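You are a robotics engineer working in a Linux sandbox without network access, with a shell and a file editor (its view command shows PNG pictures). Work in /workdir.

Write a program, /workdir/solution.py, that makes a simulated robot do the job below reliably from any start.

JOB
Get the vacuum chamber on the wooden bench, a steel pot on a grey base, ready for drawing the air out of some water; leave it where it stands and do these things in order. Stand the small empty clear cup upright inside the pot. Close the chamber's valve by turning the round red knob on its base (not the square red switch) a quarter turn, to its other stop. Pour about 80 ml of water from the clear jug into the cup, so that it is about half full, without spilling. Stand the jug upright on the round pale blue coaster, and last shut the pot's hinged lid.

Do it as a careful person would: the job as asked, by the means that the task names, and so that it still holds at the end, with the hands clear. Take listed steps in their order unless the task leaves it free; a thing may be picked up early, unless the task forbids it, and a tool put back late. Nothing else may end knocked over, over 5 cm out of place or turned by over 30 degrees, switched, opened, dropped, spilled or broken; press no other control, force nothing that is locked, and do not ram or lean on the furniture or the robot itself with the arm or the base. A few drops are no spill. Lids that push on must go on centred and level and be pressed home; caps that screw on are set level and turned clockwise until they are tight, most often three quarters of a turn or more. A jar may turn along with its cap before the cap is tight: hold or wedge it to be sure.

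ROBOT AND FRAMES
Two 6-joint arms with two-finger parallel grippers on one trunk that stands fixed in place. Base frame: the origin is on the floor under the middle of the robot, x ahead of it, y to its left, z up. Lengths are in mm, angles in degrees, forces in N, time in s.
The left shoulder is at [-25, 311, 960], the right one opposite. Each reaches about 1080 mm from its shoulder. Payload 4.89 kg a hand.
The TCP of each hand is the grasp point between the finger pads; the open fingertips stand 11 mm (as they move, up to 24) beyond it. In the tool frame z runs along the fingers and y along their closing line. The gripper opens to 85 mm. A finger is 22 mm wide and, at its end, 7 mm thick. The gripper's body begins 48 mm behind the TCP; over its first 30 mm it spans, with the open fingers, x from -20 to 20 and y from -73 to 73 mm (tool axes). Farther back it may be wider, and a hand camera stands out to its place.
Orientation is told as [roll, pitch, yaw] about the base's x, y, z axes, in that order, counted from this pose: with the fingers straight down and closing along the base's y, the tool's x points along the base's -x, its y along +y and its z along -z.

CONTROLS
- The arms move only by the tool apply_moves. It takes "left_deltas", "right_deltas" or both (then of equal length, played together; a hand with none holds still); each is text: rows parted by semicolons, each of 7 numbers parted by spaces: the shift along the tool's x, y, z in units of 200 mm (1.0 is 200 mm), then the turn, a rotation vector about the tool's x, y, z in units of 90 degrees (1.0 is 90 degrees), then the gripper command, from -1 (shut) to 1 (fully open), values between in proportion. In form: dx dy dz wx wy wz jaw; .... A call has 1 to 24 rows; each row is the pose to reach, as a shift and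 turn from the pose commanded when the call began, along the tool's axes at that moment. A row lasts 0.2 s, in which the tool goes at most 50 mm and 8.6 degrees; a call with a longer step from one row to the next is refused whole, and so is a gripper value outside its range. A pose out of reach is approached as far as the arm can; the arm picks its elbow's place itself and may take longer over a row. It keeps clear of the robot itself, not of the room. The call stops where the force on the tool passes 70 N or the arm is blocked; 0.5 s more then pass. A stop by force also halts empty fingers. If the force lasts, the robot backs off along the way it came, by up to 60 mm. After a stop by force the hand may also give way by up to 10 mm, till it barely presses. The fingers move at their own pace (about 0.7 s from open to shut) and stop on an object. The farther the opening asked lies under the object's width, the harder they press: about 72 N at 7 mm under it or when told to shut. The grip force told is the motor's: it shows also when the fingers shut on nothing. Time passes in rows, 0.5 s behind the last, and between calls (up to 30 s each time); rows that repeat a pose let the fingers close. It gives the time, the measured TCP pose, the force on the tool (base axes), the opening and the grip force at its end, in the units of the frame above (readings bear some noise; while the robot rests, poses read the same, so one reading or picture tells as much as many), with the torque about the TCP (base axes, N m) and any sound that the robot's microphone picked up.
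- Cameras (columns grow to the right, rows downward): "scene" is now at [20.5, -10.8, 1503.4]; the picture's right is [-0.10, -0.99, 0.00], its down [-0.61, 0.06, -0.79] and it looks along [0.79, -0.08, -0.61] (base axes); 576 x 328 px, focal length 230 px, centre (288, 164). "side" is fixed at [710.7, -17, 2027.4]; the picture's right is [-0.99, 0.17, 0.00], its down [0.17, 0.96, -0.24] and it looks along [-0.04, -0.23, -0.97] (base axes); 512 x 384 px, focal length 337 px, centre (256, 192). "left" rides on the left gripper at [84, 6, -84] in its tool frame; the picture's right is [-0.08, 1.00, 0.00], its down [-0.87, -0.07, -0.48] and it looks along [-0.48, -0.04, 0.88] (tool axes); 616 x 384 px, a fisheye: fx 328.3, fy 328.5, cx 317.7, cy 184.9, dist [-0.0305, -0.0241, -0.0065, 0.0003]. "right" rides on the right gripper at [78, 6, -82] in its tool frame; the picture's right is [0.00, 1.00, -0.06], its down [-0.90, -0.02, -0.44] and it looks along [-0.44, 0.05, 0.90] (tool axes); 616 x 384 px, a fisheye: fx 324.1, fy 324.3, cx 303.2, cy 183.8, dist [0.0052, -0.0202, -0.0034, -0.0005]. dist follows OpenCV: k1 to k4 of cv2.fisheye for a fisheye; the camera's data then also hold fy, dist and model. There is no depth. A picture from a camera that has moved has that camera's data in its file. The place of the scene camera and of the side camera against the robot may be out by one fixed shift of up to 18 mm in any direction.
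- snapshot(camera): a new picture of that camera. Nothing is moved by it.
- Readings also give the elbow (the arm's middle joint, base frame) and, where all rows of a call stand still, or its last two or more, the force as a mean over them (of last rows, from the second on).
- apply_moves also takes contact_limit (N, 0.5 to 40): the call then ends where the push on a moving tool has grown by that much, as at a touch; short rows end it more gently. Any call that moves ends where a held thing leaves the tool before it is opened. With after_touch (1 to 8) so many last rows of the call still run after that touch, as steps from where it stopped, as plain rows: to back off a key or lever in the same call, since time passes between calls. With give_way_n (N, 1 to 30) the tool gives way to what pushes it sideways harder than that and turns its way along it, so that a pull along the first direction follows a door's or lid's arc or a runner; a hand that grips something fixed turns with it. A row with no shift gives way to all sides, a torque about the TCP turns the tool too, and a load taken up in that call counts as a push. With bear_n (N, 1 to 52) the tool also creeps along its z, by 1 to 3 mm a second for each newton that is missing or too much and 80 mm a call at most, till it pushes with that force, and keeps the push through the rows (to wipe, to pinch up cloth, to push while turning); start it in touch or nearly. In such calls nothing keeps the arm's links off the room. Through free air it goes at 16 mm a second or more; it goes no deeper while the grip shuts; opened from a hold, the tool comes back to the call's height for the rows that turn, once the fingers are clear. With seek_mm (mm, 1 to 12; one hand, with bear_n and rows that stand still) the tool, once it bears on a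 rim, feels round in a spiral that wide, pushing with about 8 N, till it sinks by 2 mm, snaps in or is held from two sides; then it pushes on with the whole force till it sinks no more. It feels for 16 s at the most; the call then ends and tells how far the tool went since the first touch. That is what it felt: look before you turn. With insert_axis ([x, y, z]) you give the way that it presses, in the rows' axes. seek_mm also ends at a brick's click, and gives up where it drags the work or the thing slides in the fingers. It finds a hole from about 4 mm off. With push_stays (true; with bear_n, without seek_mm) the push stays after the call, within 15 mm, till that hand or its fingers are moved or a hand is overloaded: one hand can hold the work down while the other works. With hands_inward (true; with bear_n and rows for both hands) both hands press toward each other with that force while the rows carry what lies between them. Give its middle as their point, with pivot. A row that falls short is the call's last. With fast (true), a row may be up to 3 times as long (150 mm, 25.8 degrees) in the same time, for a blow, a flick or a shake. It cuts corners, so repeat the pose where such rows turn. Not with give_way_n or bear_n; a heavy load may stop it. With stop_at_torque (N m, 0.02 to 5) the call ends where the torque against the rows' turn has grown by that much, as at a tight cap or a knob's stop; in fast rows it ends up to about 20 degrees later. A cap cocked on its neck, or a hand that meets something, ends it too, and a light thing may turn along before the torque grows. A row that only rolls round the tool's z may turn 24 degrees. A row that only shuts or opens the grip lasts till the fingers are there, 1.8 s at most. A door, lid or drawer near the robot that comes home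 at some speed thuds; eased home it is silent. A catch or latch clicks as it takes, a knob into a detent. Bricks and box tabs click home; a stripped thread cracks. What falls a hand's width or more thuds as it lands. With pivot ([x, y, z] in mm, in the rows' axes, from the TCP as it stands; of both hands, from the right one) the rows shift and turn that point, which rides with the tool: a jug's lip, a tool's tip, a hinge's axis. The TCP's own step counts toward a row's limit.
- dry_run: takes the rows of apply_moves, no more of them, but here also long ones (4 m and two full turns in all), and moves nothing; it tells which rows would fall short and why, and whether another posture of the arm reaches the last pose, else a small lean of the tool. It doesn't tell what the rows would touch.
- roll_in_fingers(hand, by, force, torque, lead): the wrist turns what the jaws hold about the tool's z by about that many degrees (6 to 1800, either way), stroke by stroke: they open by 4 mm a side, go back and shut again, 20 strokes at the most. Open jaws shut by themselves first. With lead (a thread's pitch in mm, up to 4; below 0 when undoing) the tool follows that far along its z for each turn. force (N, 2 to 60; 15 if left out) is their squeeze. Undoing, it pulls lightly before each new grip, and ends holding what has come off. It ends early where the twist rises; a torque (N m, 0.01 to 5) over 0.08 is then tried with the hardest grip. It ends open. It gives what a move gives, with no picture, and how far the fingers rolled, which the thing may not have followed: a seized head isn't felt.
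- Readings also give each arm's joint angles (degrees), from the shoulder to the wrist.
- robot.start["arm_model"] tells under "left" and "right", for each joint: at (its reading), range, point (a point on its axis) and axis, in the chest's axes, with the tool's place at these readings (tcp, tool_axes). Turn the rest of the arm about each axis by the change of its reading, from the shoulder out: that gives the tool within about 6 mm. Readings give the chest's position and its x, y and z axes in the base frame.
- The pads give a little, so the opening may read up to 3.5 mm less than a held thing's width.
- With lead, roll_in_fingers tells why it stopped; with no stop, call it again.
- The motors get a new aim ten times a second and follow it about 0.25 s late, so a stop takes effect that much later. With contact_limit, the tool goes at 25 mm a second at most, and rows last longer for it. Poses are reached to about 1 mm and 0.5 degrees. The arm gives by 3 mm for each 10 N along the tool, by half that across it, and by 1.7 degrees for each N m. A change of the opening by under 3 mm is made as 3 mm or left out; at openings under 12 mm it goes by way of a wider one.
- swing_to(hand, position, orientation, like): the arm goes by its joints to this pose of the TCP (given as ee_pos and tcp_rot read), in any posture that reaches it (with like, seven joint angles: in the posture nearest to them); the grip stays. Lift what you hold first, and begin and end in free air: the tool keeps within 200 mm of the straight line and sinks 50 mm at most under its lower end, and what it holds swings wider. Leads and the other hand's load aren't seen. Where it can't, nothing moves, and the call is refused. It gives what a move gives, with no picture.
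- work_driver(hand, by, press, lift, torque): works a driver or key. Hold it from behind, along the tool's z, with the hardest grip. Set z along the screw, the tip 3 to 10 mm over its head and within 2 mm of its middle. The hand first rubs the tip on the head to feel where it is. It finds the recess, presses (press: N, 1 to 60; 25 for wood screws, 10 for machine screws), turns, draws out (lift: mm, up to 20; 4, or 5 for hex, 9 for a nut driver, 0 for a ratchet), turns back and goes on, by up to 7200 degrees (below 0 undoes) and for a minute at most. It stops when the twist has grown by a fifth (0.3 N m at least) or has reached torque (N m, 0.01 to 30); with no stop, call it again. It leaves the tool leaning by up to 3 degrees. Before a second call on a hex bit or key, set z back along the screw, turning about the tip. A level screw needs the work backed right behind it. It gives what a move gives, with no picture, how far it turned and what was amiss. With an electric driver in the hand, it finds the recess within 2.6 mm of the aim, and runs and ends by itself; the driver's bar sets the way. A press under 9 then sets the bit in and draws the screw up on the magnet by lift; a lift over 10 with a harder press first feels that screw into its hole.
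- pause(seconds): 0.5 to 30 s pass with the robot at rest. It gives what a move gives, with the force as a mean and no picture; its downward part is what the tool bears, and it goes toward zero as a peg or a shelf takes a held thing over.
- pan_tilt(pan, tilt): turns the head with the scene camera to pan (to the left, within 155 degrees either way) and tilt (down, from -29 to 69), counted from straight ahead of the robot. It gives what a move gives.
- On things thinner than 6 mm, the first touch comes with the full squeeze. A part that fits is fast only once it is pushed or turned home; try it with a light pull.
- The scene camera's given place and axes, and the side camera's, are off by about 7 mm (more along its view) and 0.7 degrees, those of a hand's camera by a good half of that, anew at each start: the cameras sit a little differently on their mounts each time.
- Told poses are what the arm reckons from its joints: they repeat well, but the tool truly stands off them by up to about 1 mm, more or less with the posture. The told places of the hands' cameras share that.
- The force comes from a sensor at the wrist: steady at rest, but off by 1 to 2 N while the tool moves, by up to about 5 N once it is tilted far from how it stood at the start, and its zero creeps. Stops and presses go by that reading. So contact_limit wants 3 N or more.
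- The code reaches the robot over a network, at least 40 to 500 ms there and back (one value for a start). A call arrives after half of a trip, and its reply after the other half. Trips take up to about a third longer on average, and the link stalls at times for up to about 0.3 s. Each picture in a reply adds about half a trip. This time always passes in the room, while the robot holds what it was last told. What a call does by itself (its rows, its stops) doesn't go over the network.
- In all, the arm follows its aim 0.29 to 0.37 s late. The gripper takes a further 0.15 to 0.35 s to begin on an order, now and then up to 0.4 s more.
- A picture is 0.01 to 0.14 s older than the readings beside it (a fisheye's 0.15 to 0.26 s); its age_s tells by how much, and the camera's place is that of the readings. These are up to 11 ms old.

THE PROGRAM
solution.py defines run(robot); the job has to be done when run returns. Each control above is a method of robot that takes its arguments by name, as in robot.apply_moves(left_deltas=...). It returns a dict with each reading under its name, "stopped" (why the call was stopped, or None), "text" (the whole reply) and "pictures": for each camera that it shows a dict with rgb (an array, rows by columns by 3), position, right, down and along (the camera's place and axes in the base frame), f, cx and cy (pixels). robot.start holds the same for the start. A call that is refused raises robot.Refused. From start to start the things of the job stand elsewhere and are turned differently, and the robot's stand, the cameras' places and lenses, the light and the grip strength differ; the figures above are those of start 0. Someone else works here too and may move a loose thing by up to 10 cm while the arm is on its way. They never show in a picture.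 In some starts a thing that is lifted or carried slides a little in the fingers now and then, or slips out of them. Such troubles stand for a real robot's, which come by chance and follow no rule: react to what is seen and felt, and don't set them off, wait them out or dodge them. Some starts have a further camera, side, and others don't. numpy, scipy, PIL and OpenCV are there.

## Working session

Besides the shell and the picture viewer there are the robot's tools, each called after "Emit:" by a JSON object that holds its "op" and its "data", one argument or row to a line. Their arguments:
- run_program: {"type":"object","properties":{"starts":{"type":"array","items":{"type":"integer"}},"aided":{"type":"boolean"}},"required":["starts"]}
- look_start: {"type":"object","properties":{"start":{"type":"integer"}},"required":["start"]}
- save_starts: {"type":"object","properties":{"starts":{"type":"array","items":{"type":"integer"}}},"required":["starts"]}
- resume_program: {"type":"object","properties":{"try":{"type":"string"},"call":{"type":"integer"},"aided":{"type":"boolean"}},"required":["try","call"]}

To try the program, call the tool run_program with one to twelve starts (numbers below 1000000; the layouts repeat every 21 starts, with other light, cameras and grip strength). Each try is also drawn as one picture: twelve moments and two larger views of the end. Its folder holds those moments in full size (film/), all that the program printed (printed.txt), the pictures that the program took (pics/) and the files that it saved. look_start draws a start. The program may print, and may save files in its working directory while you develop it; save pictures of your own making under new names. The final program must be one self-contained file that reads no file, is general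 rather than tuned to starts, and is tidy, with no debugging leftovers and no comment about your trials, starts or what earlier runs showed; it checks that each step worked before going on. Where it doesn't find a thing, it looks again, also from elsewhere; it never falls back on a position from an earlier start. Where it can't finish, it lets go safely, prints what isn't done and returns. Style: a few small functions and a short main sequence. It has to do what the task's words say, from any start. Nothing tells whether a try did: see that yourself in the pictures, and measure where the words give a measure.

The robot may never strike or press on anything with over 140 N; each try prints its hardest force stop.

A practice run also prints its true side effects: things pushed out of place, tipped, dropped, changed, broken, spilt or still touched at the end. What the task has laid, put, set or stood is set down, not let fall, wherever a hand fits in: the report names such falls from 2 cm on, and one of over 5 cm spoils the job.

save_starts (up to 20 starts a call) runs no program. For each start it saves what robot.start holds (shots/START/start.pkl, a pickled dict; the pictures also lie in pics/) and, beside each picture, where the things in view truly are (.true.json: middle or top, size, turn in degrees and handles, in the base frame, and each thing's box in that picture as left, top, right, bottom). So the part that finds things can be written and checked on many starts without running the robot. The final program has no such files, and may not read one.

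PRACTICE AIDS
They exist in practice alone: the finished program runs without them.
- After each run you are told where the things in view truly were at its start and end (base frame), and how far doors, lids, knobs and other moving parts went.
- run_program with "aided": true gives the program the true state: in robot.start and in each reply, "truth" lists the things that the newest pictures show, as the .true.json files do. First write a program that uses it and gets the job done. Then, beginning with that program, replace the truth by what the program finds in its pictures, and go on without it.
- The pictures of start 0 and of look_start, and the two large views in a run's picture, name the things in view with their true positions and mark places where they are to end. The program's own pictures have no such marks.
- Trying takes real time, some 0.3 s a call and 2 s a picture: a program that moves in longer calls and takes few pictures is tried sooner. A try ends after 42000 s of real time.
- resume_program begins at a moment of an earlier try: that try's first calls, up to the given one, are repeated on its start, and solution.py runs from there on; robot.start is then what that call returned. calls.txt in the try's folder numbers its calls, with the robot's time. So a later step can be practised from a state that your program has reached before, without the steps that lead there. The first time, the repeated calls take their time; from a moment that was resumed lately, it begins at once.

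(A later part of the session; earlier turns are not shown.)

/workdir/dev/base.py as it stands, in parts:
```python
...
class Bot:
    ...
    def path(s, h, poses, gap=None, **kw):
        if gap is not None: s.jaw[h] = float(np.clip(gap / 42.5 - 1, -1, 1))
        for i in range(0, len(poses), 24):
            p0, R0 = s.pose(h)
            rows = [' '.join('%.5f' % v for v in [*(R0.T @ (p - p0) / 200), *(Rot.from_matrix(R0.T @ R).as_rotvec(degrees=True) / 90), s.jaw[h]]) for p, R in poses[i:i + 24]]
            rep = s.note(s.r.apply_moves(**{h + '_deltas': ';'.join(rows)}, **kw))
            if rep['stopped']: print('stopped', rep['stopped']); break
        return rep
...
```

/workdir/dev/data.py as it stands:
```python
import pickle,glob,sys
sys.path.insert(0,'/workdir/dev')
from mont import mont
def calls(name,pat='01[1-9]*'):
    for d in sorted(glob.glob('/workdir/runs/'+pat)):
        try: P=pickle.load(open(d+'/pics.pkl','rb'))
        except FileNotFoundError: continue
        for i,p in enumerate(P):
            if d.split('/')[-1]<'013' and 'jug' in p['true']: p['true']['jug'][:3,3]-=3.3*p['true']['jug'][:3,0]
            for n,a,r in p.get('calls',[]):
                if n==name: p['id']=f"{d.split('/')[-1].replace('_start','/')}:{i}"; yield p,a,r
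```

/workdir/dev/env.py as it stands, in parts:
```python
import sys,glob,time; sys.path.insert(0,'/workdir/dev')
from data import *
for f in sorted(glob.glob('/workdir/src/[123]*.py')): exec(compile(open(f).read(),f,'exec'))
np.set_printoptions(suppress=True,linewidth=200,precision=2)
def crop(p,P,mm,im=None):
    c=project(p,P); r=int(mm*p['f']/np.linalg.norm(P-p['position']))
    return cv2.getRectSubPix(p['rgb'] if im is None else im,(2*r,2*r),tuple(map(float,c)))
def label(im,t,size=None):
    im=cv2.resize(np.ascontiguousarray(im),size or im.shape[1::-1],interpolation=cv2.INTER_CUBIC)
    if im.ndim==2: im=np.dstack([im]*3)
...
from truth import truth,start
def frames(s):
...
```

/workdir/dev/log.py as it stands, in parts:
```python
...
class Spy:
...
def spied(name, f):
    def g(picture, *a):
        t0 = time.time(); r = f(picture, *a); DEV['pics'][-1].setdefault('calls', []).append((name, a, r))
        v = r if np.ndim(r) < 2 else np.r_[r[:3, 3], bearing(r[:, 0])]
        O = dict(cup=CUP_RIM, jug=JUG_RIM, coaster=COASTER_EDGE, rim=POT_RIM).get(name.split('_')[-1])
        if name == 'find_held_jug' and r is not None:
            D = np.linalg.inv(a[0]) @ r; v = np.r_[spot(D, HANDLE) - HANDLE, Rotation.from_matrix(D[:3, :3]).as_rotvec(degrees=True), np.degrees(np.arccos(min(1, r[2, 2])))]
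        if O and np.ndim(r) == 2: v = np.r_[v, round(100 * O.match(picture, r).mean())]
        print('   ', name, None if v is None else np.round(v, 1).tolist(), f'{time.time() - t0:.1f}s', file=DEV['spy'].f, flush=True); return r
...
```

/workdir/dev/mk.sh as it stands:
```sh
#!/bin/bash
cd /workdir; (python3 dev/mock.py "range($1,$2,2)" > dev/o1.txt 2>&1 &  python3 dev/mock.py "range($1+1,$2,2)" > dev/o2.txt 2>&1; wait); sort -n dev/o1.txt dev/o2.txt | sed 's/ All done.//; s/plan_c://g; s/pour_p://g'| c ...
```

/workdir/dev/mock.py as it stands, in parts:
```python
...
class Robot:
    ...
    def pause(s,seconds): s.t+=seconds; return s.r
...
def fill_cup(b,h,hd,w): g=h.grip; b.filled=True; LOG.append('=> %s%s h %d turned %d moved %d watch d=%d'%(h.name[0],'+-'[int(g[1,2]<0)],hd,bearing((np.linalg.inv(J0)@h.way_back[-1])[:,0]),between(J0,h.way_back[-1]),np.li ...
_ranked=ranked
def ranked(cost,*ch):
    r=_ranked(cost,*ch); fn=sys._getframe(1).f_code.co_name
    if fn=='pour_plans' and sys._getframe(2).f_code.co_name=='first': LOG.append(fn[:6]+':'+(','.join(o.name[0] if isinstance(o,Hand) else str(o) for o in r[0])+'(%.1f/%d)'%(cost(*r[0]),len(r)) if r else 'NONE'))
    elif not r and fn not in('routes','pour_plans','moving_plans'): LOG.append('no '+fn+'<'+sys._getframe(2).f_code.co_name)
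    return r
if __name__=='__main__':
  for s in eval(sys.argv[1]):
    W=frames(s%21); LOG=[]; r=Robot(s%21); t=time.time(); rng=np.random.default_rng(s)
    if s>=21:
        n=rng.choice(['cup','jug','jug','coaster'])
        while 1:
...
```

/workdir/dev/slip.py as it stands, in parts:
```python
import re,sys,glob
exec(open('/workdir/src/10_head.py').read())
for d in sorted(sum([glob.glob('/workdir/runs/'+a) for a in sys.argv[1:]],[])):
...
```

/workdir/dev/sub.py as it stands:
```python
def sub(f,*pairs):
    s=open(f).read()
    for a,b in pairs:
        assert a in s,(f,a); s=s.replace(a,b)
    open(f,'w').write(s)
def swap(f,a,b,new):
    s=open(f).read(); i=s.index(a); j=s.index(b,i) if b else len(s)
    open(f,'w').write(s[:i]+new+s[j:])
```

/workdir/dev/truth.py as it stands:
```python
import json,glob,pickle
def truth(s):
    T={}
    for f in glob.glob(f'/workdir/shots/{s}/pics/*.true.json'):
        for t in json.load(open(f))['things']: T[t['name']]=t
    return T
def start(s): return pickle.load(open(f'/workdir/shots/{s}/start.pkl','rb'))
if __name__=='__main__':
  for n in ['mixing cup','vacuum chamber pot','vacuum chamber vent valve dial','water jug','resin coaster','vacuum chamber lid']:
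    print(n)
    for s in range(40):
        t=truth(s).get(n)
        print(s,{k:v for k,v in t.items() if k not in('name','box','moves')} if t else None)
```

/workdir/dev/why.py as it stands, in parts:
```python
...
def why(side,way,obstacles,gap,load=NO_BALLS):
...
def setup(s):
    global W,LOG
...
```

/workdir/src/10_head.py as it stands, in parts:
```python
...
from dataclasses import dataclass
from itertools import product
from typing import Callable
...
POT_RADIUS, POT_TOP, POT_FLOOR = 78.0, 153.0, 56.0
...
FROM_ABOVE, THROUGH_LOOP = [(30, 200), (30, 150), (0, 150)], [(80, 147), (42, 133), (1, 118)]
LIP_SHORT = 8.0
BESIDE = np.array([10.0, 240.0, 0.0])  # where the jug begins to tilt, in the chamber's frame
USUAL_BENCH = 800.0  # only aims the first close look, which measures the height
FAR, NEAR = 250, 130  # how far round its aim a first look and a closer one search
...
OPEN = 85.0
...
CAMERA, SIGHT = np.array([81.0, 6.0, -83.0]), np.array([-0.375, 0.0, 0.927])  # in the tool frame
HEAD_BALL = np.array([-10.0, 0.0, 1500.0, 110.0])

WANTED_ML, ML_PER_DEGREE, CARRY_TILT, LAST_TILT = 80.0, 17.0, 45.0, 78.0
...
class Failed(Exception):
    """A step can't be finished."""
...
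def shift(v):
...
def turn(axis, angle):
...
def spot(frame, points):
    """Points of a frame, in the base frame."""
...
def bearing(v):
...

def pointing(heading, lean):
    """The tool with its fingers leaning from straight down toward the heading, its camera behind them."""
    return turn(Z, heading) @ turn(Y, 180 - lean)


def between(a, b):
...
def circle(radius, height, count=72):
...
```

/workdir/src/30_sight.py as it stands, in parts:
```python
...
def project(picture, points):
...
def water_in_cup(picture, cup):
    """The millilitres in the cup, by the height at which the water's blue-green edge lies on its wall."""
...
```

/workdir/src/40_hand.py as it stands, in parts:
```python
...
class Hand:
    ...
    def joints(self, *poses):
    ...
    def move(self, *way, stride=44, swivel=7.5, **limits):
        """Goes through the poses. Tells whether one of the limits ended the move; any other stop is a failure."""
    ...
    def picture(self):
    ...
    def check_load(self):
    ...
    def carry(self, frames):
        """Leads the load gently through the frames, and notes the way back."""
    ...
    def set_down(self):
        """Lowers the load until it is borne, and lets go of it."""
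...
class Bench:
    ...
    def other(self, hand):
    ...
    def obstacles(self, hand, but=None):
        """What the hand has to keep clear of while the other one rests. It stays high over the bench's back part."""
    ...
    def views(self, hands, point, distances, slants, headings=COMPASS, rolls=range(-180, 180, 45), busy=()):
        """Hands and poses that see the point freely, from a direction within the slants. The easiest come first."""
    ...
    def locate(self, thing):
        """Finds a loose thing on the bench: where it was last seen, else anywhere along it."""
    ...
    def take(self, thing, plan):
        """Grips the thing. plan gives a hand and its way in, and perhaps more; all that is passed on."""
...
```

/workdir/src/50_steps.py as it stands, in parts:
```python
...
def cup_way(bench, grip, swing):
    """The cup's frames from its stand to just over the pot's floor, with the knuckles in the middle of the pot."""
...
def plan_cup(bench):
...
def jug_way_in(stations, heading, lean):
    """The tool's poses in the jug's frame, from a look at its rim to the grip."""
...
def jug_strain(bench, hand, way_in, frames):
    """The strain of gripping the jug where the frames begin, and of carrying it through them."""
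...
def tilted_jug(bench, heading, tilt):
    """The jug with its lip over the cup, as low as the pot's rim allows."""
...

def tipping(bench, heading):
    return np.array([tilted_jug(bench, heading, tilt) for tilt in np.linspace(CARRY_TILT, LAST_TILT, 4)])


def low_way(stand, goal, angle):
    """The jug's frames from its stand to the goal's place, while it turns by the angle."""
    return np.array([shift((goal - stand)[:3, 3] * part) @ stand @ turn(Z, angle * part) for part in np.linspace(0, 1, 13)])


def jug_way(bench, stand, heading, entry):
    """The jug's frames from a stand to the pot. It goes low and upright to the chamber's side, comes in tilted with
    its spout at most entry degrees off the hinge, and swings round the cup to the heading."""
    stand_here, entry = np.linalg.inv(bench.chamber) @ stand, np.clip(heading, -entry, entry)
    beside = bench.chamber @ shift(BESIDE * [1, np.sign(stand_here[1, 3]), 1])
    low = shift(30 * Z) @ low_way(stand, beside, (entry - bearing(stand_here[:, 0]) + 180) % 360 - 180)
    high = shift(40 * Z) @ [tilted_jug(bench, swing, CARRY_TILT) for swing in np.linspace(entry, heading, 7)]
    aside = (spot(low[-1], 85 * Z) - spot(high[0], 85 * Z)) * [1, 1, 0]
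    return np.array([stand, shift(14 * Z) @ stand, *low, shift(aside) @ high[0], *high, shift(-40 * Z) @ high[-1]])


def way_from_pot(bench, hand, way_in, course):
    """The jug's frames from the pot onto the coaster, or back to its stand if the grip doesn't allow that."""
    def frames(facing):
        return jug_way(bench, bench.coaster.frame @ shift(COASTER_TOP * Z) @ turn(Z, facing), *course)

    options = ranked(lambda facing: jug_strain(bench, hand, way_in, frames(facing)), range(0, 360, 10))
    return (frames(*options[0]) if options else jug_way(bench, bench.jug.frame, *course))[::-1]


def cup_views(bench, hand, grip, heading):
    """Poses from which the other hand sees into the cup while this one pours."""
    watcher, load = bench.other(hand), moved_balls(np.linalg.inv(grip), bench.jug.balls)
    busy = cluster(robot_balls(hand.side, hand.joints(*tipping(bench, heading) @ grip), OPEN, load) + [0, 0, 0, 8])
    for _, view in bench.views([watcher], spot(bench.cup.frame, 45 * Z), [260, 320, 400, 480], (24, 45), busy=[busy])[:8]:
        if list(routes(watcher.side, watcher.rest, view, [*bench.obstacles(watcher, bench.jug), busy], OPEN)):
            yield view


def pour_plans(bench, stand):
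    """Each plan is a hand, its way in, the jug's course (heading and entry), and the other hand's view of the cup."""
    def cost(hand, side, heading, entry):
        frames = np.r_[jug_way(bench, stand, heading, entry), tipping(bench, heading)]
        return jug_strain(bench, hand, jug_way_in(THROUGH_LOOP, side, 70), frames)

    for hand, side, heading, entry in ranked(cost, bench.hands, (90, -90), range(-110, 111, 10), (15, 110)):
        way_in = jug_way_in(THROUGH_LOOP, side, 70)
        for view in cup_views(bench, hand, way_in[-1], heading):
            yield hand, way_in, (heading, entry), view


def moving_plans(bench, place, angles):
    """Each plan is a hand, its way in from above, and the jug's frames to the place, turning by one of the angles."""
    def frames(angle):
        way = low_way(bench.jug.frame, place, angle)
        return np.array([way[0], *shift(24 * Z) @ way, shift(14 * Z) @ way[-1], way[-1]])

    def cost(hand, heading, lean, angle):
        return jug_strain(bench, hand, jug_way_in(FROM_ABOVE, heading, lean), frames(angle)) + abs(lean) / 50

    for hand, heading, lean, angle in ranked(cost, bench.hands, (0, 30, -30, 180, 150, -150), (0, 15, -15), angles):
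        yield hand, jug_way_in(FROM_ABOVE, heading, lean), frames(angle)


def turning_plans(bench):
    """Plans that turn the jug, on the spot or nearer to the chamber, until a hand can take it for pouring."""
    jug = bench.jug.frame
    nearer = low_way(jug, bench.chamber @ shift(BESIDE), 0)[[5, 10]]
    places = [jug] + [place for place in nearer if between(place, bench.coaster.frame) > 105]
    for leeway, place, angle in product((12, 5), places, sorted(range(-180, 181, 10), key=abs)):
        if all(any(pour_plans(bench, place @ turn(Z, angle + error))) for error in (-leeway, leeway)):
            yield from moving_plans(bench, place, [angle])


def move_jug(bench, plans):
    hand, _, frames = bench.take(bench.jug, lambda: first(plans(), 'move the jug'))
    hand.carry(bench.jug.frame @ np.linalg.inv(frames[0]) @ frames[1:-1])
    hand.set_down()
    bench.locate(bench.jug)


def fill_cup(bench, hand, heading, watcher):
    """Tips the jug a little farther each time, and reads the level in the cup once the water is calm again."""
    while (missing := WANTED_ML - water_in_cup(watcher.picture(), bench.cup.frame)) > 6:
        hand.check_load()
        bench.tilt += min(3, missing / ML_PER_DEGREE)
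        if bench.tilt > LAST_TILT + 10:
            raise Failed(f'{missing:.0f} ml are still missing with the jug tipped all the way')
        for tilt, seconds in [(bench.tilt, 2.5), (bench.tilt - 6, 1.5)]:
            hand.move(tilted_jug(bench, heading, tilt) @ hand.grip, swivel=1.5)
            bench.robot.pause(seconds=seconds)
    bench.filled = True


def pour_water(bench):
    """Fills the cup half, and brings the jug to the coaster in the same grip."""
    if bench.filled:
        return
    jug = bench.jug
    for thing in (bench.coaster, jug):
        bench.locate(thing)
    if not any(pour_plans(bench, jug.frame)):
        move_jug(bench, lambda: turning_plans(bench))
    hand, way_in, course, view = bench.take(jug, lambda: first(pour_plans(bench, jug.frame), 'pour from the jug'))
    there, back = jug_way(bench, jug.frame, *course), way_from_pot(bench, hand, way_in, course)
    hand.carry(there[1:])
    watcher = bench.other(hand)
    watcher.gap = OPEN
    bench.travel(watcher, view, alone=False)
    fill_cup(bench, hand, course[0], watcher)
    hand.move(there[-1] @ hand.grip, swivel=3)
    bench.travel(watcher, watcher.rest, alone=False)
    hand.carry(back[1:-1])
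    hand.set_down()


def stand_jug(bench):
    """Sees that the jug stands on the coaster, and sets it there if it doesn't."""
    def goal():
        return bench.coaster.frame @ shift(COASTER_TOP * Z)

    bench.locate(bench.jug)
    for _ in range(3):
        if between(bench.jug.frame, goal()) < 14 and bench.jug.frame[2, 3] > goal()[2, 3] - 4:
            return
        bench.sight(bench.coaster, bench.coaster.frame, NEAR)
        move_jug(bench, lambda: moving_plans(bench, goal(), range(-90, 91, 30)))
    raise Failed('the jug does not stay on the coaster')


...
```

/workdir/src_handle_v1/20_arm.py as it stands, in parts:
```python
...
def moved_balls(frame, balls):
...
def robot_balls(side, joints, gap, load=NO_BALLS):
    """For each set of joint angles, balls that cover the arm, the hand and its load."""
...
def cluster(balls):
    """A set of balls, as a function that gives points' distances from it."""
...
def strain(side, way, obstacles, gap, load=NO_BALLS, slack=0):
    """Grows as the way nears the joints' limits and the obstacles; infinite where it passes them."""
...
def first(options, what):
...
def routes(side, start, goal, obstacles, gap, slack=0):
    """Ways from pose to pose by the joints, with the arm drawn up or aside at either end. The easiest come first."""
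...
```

```bash
cd /workdir && python3 - <<'EOF'
import sys; sys.path.insert(0,'dev')
from sub import *
sub('src/10_head.py',('[10.0, 240.0, 0.0]','[20.0, 220.0, 0.0]'),
('USUAL_BENCH =',"JUG_STANDS = list(product((20, -80), (210, 310, 410), [0]))  # where it may be moved to get it to hand\nUSUAL_BENCH ="),
('def pointing(','''def wrapped(angle):
    return (angle + 180) % 360 - 180


def pointing('''))
swap('src/50_steps.py','def jug_way(','def way_from_pot','''def jug_way(bench, stand, entry, heading):
    """The jug's frames from a stand to the pot. It goes low and upright to the chamber's side, comes in tilted with
    its spout at the entry angle, and swings round the cup to the heading."""
    stand_here = np.linalg.inv(bench.chamber) @ stand
    beside = bench.chamber @ shift(BESIDE * [1, np.sign(stand_here[1, 3]), 1])
    low = shift(30 * Z) @ low_way(stand, beside, wrapped(entry - bearing(stand_here[:, 0])))
    high = shift(40 * Z) @ [tilted_jug(bench, swing, CARRY_TILT) for swing in np.linspace(entry, heading, 7)]
    aside = (spot(low[-1], 85 * Z) - spot(high[0], 85 * Z)) * [1, 1, 0]
    return np.array([stand, shift(14 * Z) @ stand, *low, shift(aside) @ high[0], *high, shift(-40 * Z) @ high[-1]])


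''')
swap('src/50_steps.py','def cup_views(','def moving_plans','''def pourings(bench):
    """For each hand, side of the jug and heading that will do for pouring, the other hand's view into the cup."""
    found = {}
    for hand, side, heading in product(bench.hands, (90, -90), range(-110, 111, 10)):
        watcher, grip = bench.other(hand), jug_way_in(THROUGH_LOOP, side, 70)[-1]
        way, load = tipping(bench, heading) @ grip, moved_balls(np.linalg.inv(grip), bench.jug.balls)
        if strain(hand.side, way, bench.obstacles(hand, but=bench.jug), OPEN, load) == np.inf:
            continue
        busy = cluster(robot_balls(hand.side, hand.joints(*way), OPEN, load) + [0, 0, 0, 8])
        for _, view in bench.views([watcher], spot(bench.cup.frame, 45 * Z), [260, 320, 400], (24, 42), busy=[busy])[:8]:
            if list(routes(watcher.side, watcher.rest, view, [*bench.obstacles(watcher, but=bench.jug), busy], OPEN)):
                found[hand, side, heading] = view
                break
    return found


def pour_plans(bench, views, stand):
    """Each plan is a hand, its way in, the jug's course (entry and heading), and the other hand's view of the cup."""
    def course(heading, late):
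        return heading - late * wrapped(heading + bearing(bench.chamber[:, 0]) - bearing(stand[:, 0])), heading

    def cost(pouring, late):
        hand, side, heading = pouring
        frames = np.r_[jug_way(bench, stand, *course(heading, late)), tipping(bench, heading)]
        return (jug_strain(bench, hand, jug_way_in(THROUGH_LOOP, side, 70), frames)
                + between(views[pouring], bench.cup.frame) / 300)

    for (hand, side, heading), late in ranked(cost, views, (0, 0.5, 1)):
        yield hand, jug_way_in(THROUGH_LOOP, side, 70), course(heading, late), views[hand, side, heading]


''')
swap('src/50_steps.py','def turning_plans(','def move_jug','''def turning_plans(bench, views):
    """Plans that turn the jug, on the spot if that will do, so that a hand can take it for pouring."""
    jug = bench.jug.frame
    places = [low_way(jug, bench.chamber @ shift(stand), 0)[-1] for stand in JUG_STANDS]
    places = sorted((place for place in places if between(place, bench.coaster.frame) > 105), key=partial(between, jug))
    for place, leeway, angle in product([jug, *places], (12, 5), sorted(range(-180, 181, 10), key=abs)):
        if all(any(pour_plans(bench, views, place @ turn(Z, angle + error))) for error in (-leeway, leeway)):
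            yield from moving_plans(bench, place, [angle])


''')
sub('src/50_steps.py',('''    if not any(pour_plans(bench, jug.frame)):
        move_jug(bench, lambda: turning_plans(bench))
''','''    views = pourings(bench)
    if not any(pour_plans(bench, views, jug.frame)):
        move_jug(bench, lambda: turning_plans(bench, views))
'''),("first(pour_plans(bench, jug.frame), 'pour from the jug')","first(pour_plans(bench, views, jug.frame), 'pour')"))
sub('src/10_head.py',('from itertools','from functools import partial\nfrom itertools'))
swap('dev/mock.py',"    if fn=='pour_plans' and","    return r\n","""    if fn=='pour_plans' and sys._getframe(2).f_code.co_name=='first': LOG.append('late %s (%.1f/%d)'%(r[0][1],cost(*r[0]),len(r)) if r else 'NONE')
    elif not r and fn not in('routes','pour_plans','moving_plans') and sys._getframe(2).f_code.co_name!='pourings': LOG.append('no '+fn+'<'+sys._getframe(2).f_code.co_name)
""")
sub('dev/mock.py',("if __name__","attempt.__defaults__=(1,)\nif __name__"))
EOF
timeout 570 dev/mk.sh 0 21 || sort -n dev/o1.txt dev/o2.txt | cut -c1-200
```

```text
0 t 347 cpu 35 (19, '12 travel') late 0 (3.5/16) => l- h 50 turned 0 moved 0 watch d=319
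1 t 351 cpu 37 (14, '12 travel') late 0 (2.9/19) => l- h 50 turned 0 moved 0 watch d=319
2 t 329 cpu 38 (28, '12 travel') late 0 (3.2/7) => r+ h -80 turned 0 moved 0 watch d=319
3 t 396 cpu 51 (31, '12 pour_water') late 0.5 (4.0/14) => l- h 19 turned -119 moved 0 watch d=259
4 t 333 cpu 45 (13, '14 pour_water') late 1 (3.5/29) => l- h 40 turned 0 moved 0 watch d=259
5 t 343 cpu 51 (22, '12 travel') late 0 (3.4/5) => r+ h -90 turned -19 moved 0 watch d=319
6 t 198 cpu 18 (39, '8 look') no views<sight pour_water: no way to move the jug Not done: pour water, stand jug, shut lid
7 t 306 cpu 37 (9, '12 travel') late 0 (2.7/4) => l+ h -100 turned 0 moved 0 watch d=259
8 t 385 cpu 52 (14, '6 look') late 0.5 (4.6/11) => l- h 13 turned 109 moved 0 watch d=259
9 t 305 cpu 41 (29, '12 look') late 0 (2.7/9) => l+ h -100 turned 0 moved 0 watch d=259
10 t 385 cpu 50 (31, '12 pour_water') late 0.5 (3.8/20) => l- h 14 turned -70 moved 0 watch d=259
11 t 394 cpu 30 (22, '12 travel') late 0 (2.5/4) => r- h 90 turned -39 moved 0 watch d=259
12 t 334 cpu 26 (16, '10 pour_water') late 0 (2.3/9) => r+ h -80 turned 0 moved 0 watch d=319
13 t 303 cpu 43 (28, '12 look') late 0 (4.4/4) => l+ h -100 turned 0 moved 0 watch d=259
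14 t 375 cpu 50 (9, '12 clear_hands') late 1 (5.0/11) => l- h 10 turned 99 moved 0 watch d=259
15 t 365 cpu 36 (12, '6 look') late 0 (4.5/4) => l- h 10 turned -90 moved 0 watch d=259
16 t 289 cpu 42 (29, '12 look') late 0 (3.6/2) => l+ h -100 turned 0 moved 0 watch d=259
17 t 372 cpu 50 (20, '12 clear_hands') late 0.5 (5.7/2) => l- h 12 turned 119 moved 0 watch d=259
18 t 340 cpu 36 (11, '10 pour_water') late 1 (2.7/20) => l- h 56 turned 0 moved 0 watch d=259
19 t 314 cpu 36 (12, '12 look') late 0 (2.3/7) => l+ h -100 turned 0 moved 0 watch d=259
20 t 294 cpu 47 (29, '12 look') late 0 (4.4/2) => l+ h -100 turned 0 moved 0 watch d=259
```

```bash
cd /workdir && cat > dev/f8.py <<'EOF'
exec(open('/workdir/dev/why.py').read())
b=setup(6); P=spot(b.cup.frame,45*Z); L,R=b.hands; inv=np.linalg.inv(b.chamber)
print([(k[0].name,*k[1:]) for k in pourings(b)])
b.cup.frame=W['cup']; h,w,sw=plan_cup(b); F=cup_way(b,w[-1],sw)[-1]; print(h.name,sw,(inv@F)[:3,3],(inv@W['cup'])[:3,3],W['cup'][:3,3])
for off in [(0,0),(7,0),(13,0),(0,13),(0,-13),(-10,0),(-20,0),(-15,10)]:
    b.cup.frame=b.chamber@shift([*off,POT_FLOOR]); g=jug_way_in(THROUGH_LOOP,90,70)[-1]; load=moved_balls(np.linalg.inv(g), b.jug.balls)
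    print(off,[why(-1,tipping(b,h)@g,b.obstacles(L,b.jug),85,load) for h in (-110,-100,-90)])
EOF
python3 dev/f8.py
```

```text
[('left', 90, -110)]
left 45 [ 4.99853606 -4.99853606 74.        ] [-116.10315348 -330.55416765    0.        ] [908. 124. 799.]
(0, 0) ['F5 J4@3/4=11 O9@0 b42=5', 'F-17 J4@3/4=-1 O8@3 b21=11', 'F-35 J4@3/4=-13 O8@3 b21=11']
(7, 0) ['F7 J4@3/4=12 O9@0 b42=0', 'F-16 J4@3/4=-1 O8@3 b21=12', 'F-34 J4@3/4=-13 O8@3 b21=12']
(13, 0) ['F8 J4@3/4=12 O9@0 b42=-5', 'F-15 J4@3/4=0 O8@3 b21=13', 'F-34 J4@3/4=-12 O8@3 b13=10']
(0, 13) ['F7 J4@3/4=12 O8@3 b20=6', 'F-16 J4@3/4=0 O8@3 b20=7', 'F-34 J4@3/4=-13 O8@3 b20=7']
(0, -13) ['F4 J4@3/4=10 O9@3 b42=0', 'F-18 J4@3/4=-2 O8@3 b21=15', 'F-36 J4@3/4=-14 O8@3 b13=14']
(-10, 0) ['F4 J4@3/4=10 O8@3 b21=11', 'F-18 J4@3/4=-2 O8@3 b21=11', 'F-36 J4@3/4=-14 O8@3 b21=11']
(-20, 0) ['F2 J4@3/4=9 O8@3 b20=11', 'F-20 J4@3/4=-3 O8@3 b20=10', 'F-38 J4@3/4=-15 O8@3 b20=8']
(-15, 10) ['F4 J4@3/4=10 O8@3 b20=7', 'F-18 J4@3/4=-2 O8@3 b20=6', 'F-36 J4@3/4=-14 O8@3 b20=5']
```

```bash
cd /workdir && grep -h " pause " runs/013_start{1,9,16,23,24}/log.txt 2>/dev/null | sed 's/pour_water>fill_cup//' | cut -c1-110 | head -14; grep -i "mean\|pause" runs/008_start13/printed.txt | head -30 | cut -c1-200
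```

```text
225 t=481.2 (10s)  pause {'seconds': 6} [0.63, -0.25, -7.99] [-0.92, -0.74, 0.69]   jug=([591, 178, 1020], 92.
229 t=491.5 (11s)  pause {'seconds': 6} [1.31, -0.6, -8.41] [-0.93, -0.83, 0.77]   jug=([591, 175, 1016], 92.0
233 t=501.6 (10s)  pause {'seconds': 6} [0.65, -0.71, -8.71] [-0.92, -0.83, 0.77]   jug=([590, 179, 1017], 93.
```

```bash
cd /workdir && ls runs | tr '\n' ' '; head -c 2500 runs/008_start13/printed.txt
```

```text
003_start9 004_start9 005_start9 006_start9 007_start13 007_start9 008_start13 008_start9 009_start13 010_start9 011_start0 011_start14 011_start4 012_start22 012_start23 012_start24 012_start26 012_start27 012_start28 012_start29 012_start31 012_start32 012_start33 013_start10 013_start11 013_start12 013_start13 013_start15 013_start16 013_start17 013_start18 013_start22 013_start29 013_start33 014_start1 014_start11 014_start14 015_start14 015_start18 016_start16 016_start18 017_start16 017_start18 017_start4 16.9 92.2 [-0.1, 0.1, -9.1] ([615.0, 408.0, 877.0], 0, [[645.0, 465.0, 900.0]]) ([616.0, 408.0, 896.0], 1, [[646.0, 465.0, 920.0]])
16.9 92.1 [-1.0, 0.2, -8.7] ([615.0, 408.0, 877.0], 0, [[645.0, 465.0, 900.0]]) ([615.0, 408.0, 937.0], 0, [[646.0, 465.0, 960.0]])
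16.9 91.8 [-1.0, -0.3, -9.3] ([615.0, 408.0, 877.0], 0, [[645.0, 465.0, 900.0]]) ([577.0, 109.0, 946.0], 0, [[575.0, 173.0, 969.0]])
46 52.4 [-7.9, -7.48, -7.42, -7.48] [-0.06, 0.07, 0.02] ([580.0, 26.0, 1020.0], 47, [[579.0, 53.0, 1083.0]]) []
52 57.3 [-7.9, -7.52, -7.52, -7.5] [-0.15, 0.13, 0.05] ([580.0, 26.0, 1019.0], 52, [[579.0, 47.0, 1084.0]]) []
56 62.1 [-7.7, -7.5, -7.54, -7.53] [-0.2, 0.03, 0.03] ([580.0, 25.0, 1019.0], 56, [[579.0, 42.0, 1085.0]]) []
58.0 67.0 [-7.3, -7.28, -7.29, -7.28] [-0.25, 0.07, 0.05] ([580.0, 25.0, 1019.0], 58, [[580.0, 39.0, 1086.0]]) []
59.5 72.0 [-7.0, -7.38, -7.32, -7.35] [-0.25, 0.14, 0.06] ([579.0, 24.0, 1019.0], 60, [[579.0, 37.0, 1086.0]]) []
61.0 76.8 [-7.5, -7.32, -7.31, -7.4] [-0.2, 0.14, 0.06] ([580.0, 23.0, 1020.0], 61, [[580.0, 35.0, 1088.0]]) []
62.5 81.6 [-7.7, -7.7, -7.66, -7.66] [-0.25, 0.15, 0.09] ([580.0, 23.0, 1020.0], 63, [[580.0, 32.0, 1088.0]]) []
64.0 86.5 [-7.7, -7.43, -7.51, -7.52] [-0.24, 0.1, 0.08] ([580.0, 22.0, 1021.0], 64, [[580.0, 30.0, 1088.0]]) []
65.5 91.3 [-7.5, -7.57, -7.6, -7.6] [-0.26, 0.05, 0.05] ([580.0, 21.0, 1022.0], 66, [[580.0, 27.0, 1090.0]]) []
67.0 96.1 [-7.8, -7.77, -7.66, -7.69] [-0.19, 0.16, 0.09] ([580.0, 21.0, 1022.0], 67, [[580.0, 25.0, 1091.0]]) []
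68.5 101.3 [-7.6, -7.38, -7.3, -7.25] [-0.2, 0.1, 0.08] ([580.0, 20.0, 1022.0], 69, [[580.0, 22.0, 1090.0]]) []
70.0 106.7 [-6.9, -6.67, -6.63, -6.58] [-0.23, 0.14, 0.12] ([580.0, 19.0, 1023.0], 70, [[580.0, 20.0, 1091.0]]) []
71.5 111.9 [-6.8, -6.64, -6.63, -6.58] [-0.2, 0.1, 0.1] ([580.0, 17.0, 1024.0], 71, [[579.0, 16.0, 1092.0]]) []
{'name': 'water jug', 'centre': [580.0, 17.0, 1024.0], 'size': [140.0, 95.0, 168.0], 'yaw': 93.0, 'tilt': 71, 'foot_top_z': [930.0, 1118.0], 'handles': [[579.0, 16.0, 1092.0]]} {'name': 'mixing cup', 'centre': [584.0, -92.0, 884.0], 'size': [66.0, 64.0, 70.0], 'yaw': -138.0, 'tilt': 0, 'foot_top_z': [849.0, 919.0]}
```

```bash
cd /workdir && python3 - <<'EOF'
import sys; sys.path.insert(0,'dev')
from env import *
import pickle
print(truth(0)['vacuum chamber lid'])
for s in range(0,40,4):
    t=truth(s).get('vacuum chamber lid'); F=frames(s)
    if t: print(s,t.get('now'),spot(np.linalg.inv(F['chamber']),t.get('centre',t.get('middle',[0,0,0]))).round(),end=' | ')
P=pickle.load(open('runs/013_start16/pics.pkl','rb'))
ims=[]
for i in (1,3,4,6):
    p=P[i]; im=p['rgb'].copy(); C=p['true']['chamber']
    for x in (89,):
        pts=np.r_[np.linspace([x,-88,160],[x,-88,305],20),np.linspace([x,88,160],[x,88,305],20)]
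        for u in project(p,spot(C,pts)): cv2.circle(im,tuple(map(int,u)),1,(255,0,0),-1)
    ims.append(im)
cv2.imwrite('dev/a.png',np.vstack([np.hstack(ims[:2]),np.hstack(ims[2:])])[:,:,::-1])
EOF
```

```text
{'name': 'vacuum chamber lid', 'centre': [879.0, -225.0, 1050.0], 'handles': [[917.0, -225.0, 1100.0]], 'moves': 'turns', 'axis': [0.02, 1.0, 0.0], 'pivot': [870.0, -225.0, 959.0], 'now': 95.0, 'shut_open': [0.0, 95.0], 'box': [188, 311, 274, 389]}
0 95.0 [ 99.  -0. 248.] | 4 95.0 [ 99.  -1. 249.] | 8 95.0 [100.  -0. 249.] | 12 95.0 [ 98.  -0. 249.] | 16 92.3 [ 94.   0. 249.] | 20 95.0 [ 99.   0. 249.] | 24 95.0 [ 99.  -0. 249.] | 28 91.3 [ 94.  -1. 249.] | 32 94.8 [ 99.   0. 249.] | 36 95.0 [ 99.   1. 249.] | 
```

View /workdir/dev/a.png

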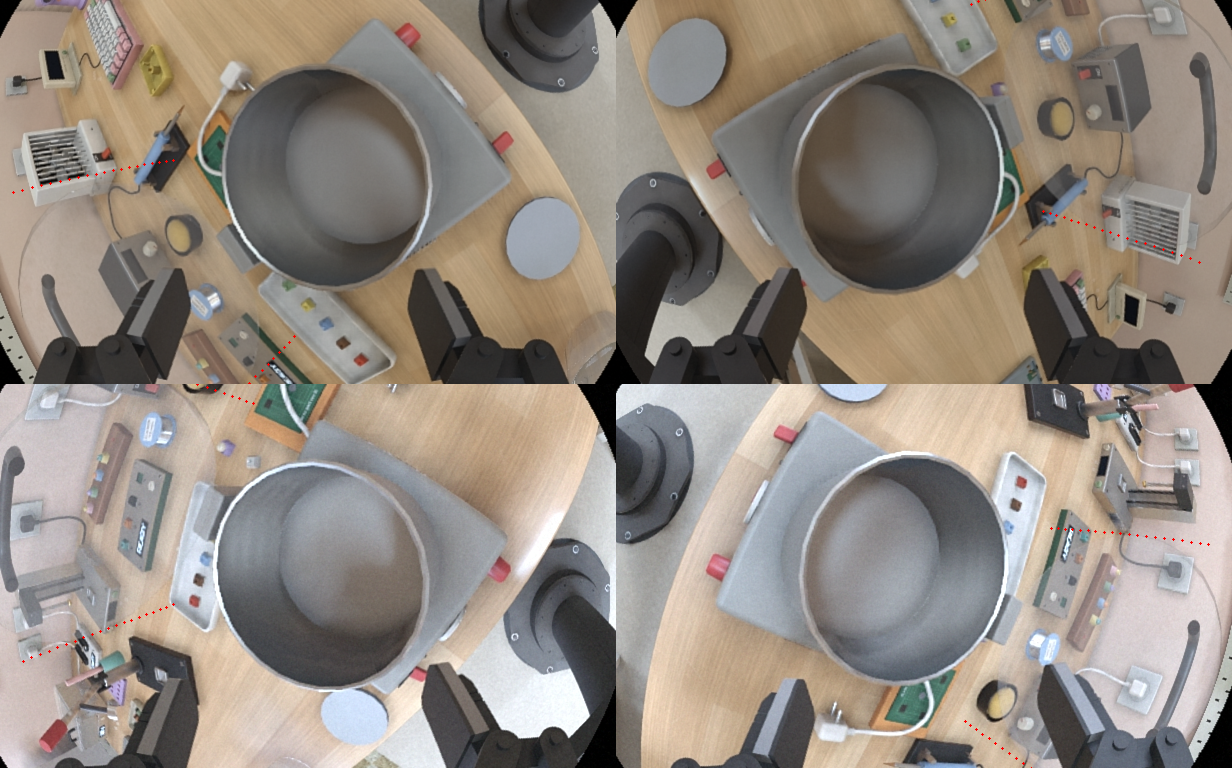

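```bash
cd /workdir && rm -rf src_watcher_v2 && cp -r src src_watcher_v2 && python3 - <<'EOF'
import sys; sys.path.insert(0,'dev')
from sub import *
swap('src/50_steps.py','def tipping(','def low_way','''def peeking_jug(bench, grip, heading):
    """The jug tilted sideways and held so that the camera of the hand that holds it sees past it into the cup."""
    side = np.sign(grip[1, 2])
    in_sight = spot(grip, CAMERA + PEEK * [1, -side, 1])
    aim = turn(Z, heading + 60 * side) @ turn(Y, CARRY_TILT) @ turn(Z, -bearing(in_sight - spot(grip, CAMERA)))
    return bench.cup.frame @ shift(45 * Z) @ aim @ shift(-in_sight)


''')
swap('src/50_steps.py','def pourings(','def moving_plans','''def pour_plans(bench, stand):
    """Each plan is a hand, its way in, and the jug's course: its entry angle and its heading."""
    def course(heading, late):
        return heading - late * wrapped(heading + bearing(bench.chamber[:, 0]) - bearing(stand[:, 0])), heading

    def cost(grip, heading, late):
        hand, way_in = grips[grip]
        frames = [*jug_way(bench, stand, *course(heading, late)), peeking_jug(bench, way_in[-1], heading),
                  *[tilted_jug(bench, heading, tilt) for tilt in np.linspace(CARRY_TILT, LAST_TILT, 4)]]
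        return jug_strain(bench, hand, way_in, np.array(frames))

    grips = [(hand, jug_way_in(THROUGH_LOOP, side, 70)) for hand in bench.hands for side in (90, -90)]
    grips = [grip for grip in grips if jug_strain(bench, *grip, stand[None]) < np.inf]
    for grip, heading, late in ranked(cost, range(len(grips)), range(-110, 111, 10), (0, 0.5, 1)):
        yield *grips[grip], course(heading, late)


''')
sub('src/50_steps.py',("def turning_plans(bench, views)","def turning_plans(bench)"),("pour_plans(bench, views, place","pour_plans(bench, place"))
swap('src/50_steps.py','def fill_cup(','def stand_jug','''def fill_cup(bench, hand, heading):
    """Looks into the cup and tips the jug a little farther, in turns, until the cup holds enough."""
    def tip(*tilts, swivel):
        hand.move(*[tilted_jug(bench, heading, tilt) @ hand.grip for tilt in tilts], stride=7, swivel=swivel)

    while True:
        hand.move(peeking_jug(bench, hand.grip, heading) @ hand.grip, stride=7, swivel=3)
        hand.check_load()
        missing = WANTED_ML - water_in_cup(hand.picture(), bench.cup.frame)
        tip(CARRY_TILT, swivel=3)
        if missing < 6:
            return
        if bench.tilt > LAST_TILT + 8:
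            raise Failed(f'{missing:.0f} ml are still missing with the jug tipped all the way')
        bench.tilt += min(3, missing / ML_PER_DEGREE)
        tip(*np.linspace(CARRY_TILT, bench.tilt, 5), swivel=1.5)
        bench.robot.pause(seconds=2.5)
        tip(*np.linspace(bench.tilt, CARRY_TILT, 5), swivel=2)


def pour_water(bench):
    """Fills the cup half, and brings the jug to the coaster in the same grip."""
    jug = bench.jug
    if bench.filled:
        return
    for thing in (bench.coaster, jug):
        bench.locate(thing)
    if not any(pour_plans(bench, jug.frame)):
        move_jug(bench, lambda: turning_plans(bench))
    hand, way_in, course = bench.take(jug, lambda: first(pour_plans(bench, jug.frame), 'pour from the jug'))
    there, back = jug_way(bench, jug.frame, *course), way_from_pot(bench, hand, way_in, course)
    hand.carry(there[1:])
    fill_cup(bench, hand, heading=course[1])
    bench.filled = True
    hand.carry(back[1:-1])
    hand.set_down()


''')
sub('src/10_head.py',("HEAD_BALL =","PEEK = np.array([-32.0, 182.0, 215.0])  # from the camera past the held jug\nHEAD_BALL ="))
swap('dev/mock.py','def fill_cup','_ranked=ranked',"""def fill_cup(b,h,heading): g=h.grip; LOG.append('=> %s%s h %d turned %d moved %d peek %d'%(h.name[0],'+-'[int(g[1,2]<0)],heading,bearing((np.linalg.inv(J0)@h.way_back[-1])[:,0]),between(J0,h.way_back[-1]),between(h.pose,peeking_jug(b,g,heading)@g)))
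""")
sub('dev/mock.py',("(r[0][1],cost","(r[0][2],cost"),("    if s>=21:\n","""    if s>=100:
        A,B=frames(rng.integers(21)),frames(rng.choice([6,11,12,15]) if s%3==0 else rng.integers(21)); C=shift([*rng.uniform(-60,60,2),0])@B['chamber']@turn(Z,rng.uniform(-8,8)); C[0,3]=np.clip(C[0,3],360,850)
        W={k:C@np.linalg.inv(A['chamber'])@F for k,F in A.items()}; W['jug']=W['jug']@turn(Z,rng.uniform(0,360)); LOG.append(f'pot@{C[:2,3].round()}/{bearing(C[:,0]):.0f}')
    if 21<=s<100 or s>=100 and s%4==0:
"""))
EOF
timeout 570 dev/mk.sh 0 21 || sort -n dev/o1.txt dev/o2.txt | cut -c1-200
```

```text
0 t 329 cpu 19 (20, '12 travel') late 0 (2.7/16) => l- h 40 turned 0 moved 0 peek 72
1 t 337 cpu 20 (9, '12 travel') late 0 (2.2/19) => l- h 60 turned 0 moved 0 peek 72
2 t 305 cpu 18 (28, '12 travel') late 0 (2.4/7) => r+ h -80 turned 0 moved 0 peek 64
3 t 368 cpu 26 (34, '12 look') late 0.5 (3.4/14) => l- h 0 turned -119 moved 0 peek 72
4 t 322 cpu 20 (26, '6 look') late 0.5 (3.0/29) => l- h 70 turned 0 moved 0 peek 72
5 t 341 cpu 27 (22, '12 travel') late 0 (2.6/5) => r+ h -90 turned -19 moved 0 peek 64
6 t 374 cpu 21 (26, '6 look') no views<sight late 0 (3.1/13) => l- h 40 turned 99 moved 0 peek 71
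7 t 302 cpu 19 (9, '12 travel') late 0 (2.2/4) => l+ h -100 turned 0 moved 0 peek 64
8 t 364 cpu 25 (23, '6 travel') late 0.5 (4.0/11) => l- h 20 turned 109 moved 0 peek 72
9 t 294 cpu 19 (28, '12 look') late 0.5 (2.2/9) => l+ h -100 turned 0 moved 0 peek 64
10 t 369 cpu 26 (33, '12 look') late 0.5 (3.2/20) => l- h 30 turned -70 moved 0 peek 72
11 t 390 cpu 23 (22, '12 travel') late 0 (1.8/4) => r- h 80 turned -39 moved 0 peek 73
12 t 324 cpu 18 (25, '12 travel') late 0.5 (1.6/15) => r+ h -80 turned 0 moved 0 peek 58
13 t 304 cpu 20 (31, '9 look') late 0 (3.8/5) => l+ h -110 turned 0 moved 0 peek 64
14 t 353 cpu 24 (9, '12 clear_hands') late 1 (4.5/11) => l- h 20 turned 99 moved 0 peek 72
15 t 361 cpu 22 (20, '9 travel') late 0 (3.8/4) => l- h 20 turned -90 moved 0 peek 66
16 t 303 cpu 20 (27, '12 look') late 0 (3.1/3) => l+ h -100 turned 0 moved 0 peek 64
17 t 354 cpu 23 (20, '12 clear_hands') late 0.5 (5.1/2) => l- h 0 turned 119 moved 0 peek 68
18 t 327 cpu 18 (22, '12 look') late 0 (2.0/29) => l- h 70 turned 0 moved 0 peek 69
19 t 313 cpu 18 (12, '12 look') late 0 (1.8/7) => l+ h -100 turned 0 moved 0 peek 64
20 t 293 cpu 21 (36, '6 look') late 0 (3.9/2) => l+ h -100 turned 0 moved 0 peek 64
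```

```bash
cd /workdir && python3 - <<'EOF'
import sys; sys.path.insert(0,'dev')
from sub import *
swap('dev/log.py',"        if name == 'find_held_jug'","        if O and","")
EOF
cat > dev/lowlook.py <<'EOF'
_spied = spied
def spied(name, f):
    g = _spied(name, f)
    def h(p, *a):
        r = g(p, *a)
        return a[0] if name == 'find_jug' and not a[1] and p['position'][2] < a[0][2, 3] + 190 else r
    return h
EOF
cat src/*.py dev/log.py dev/lowlook.py > solution.py && python3 -c "import solution"
```

```text
(no output)
```

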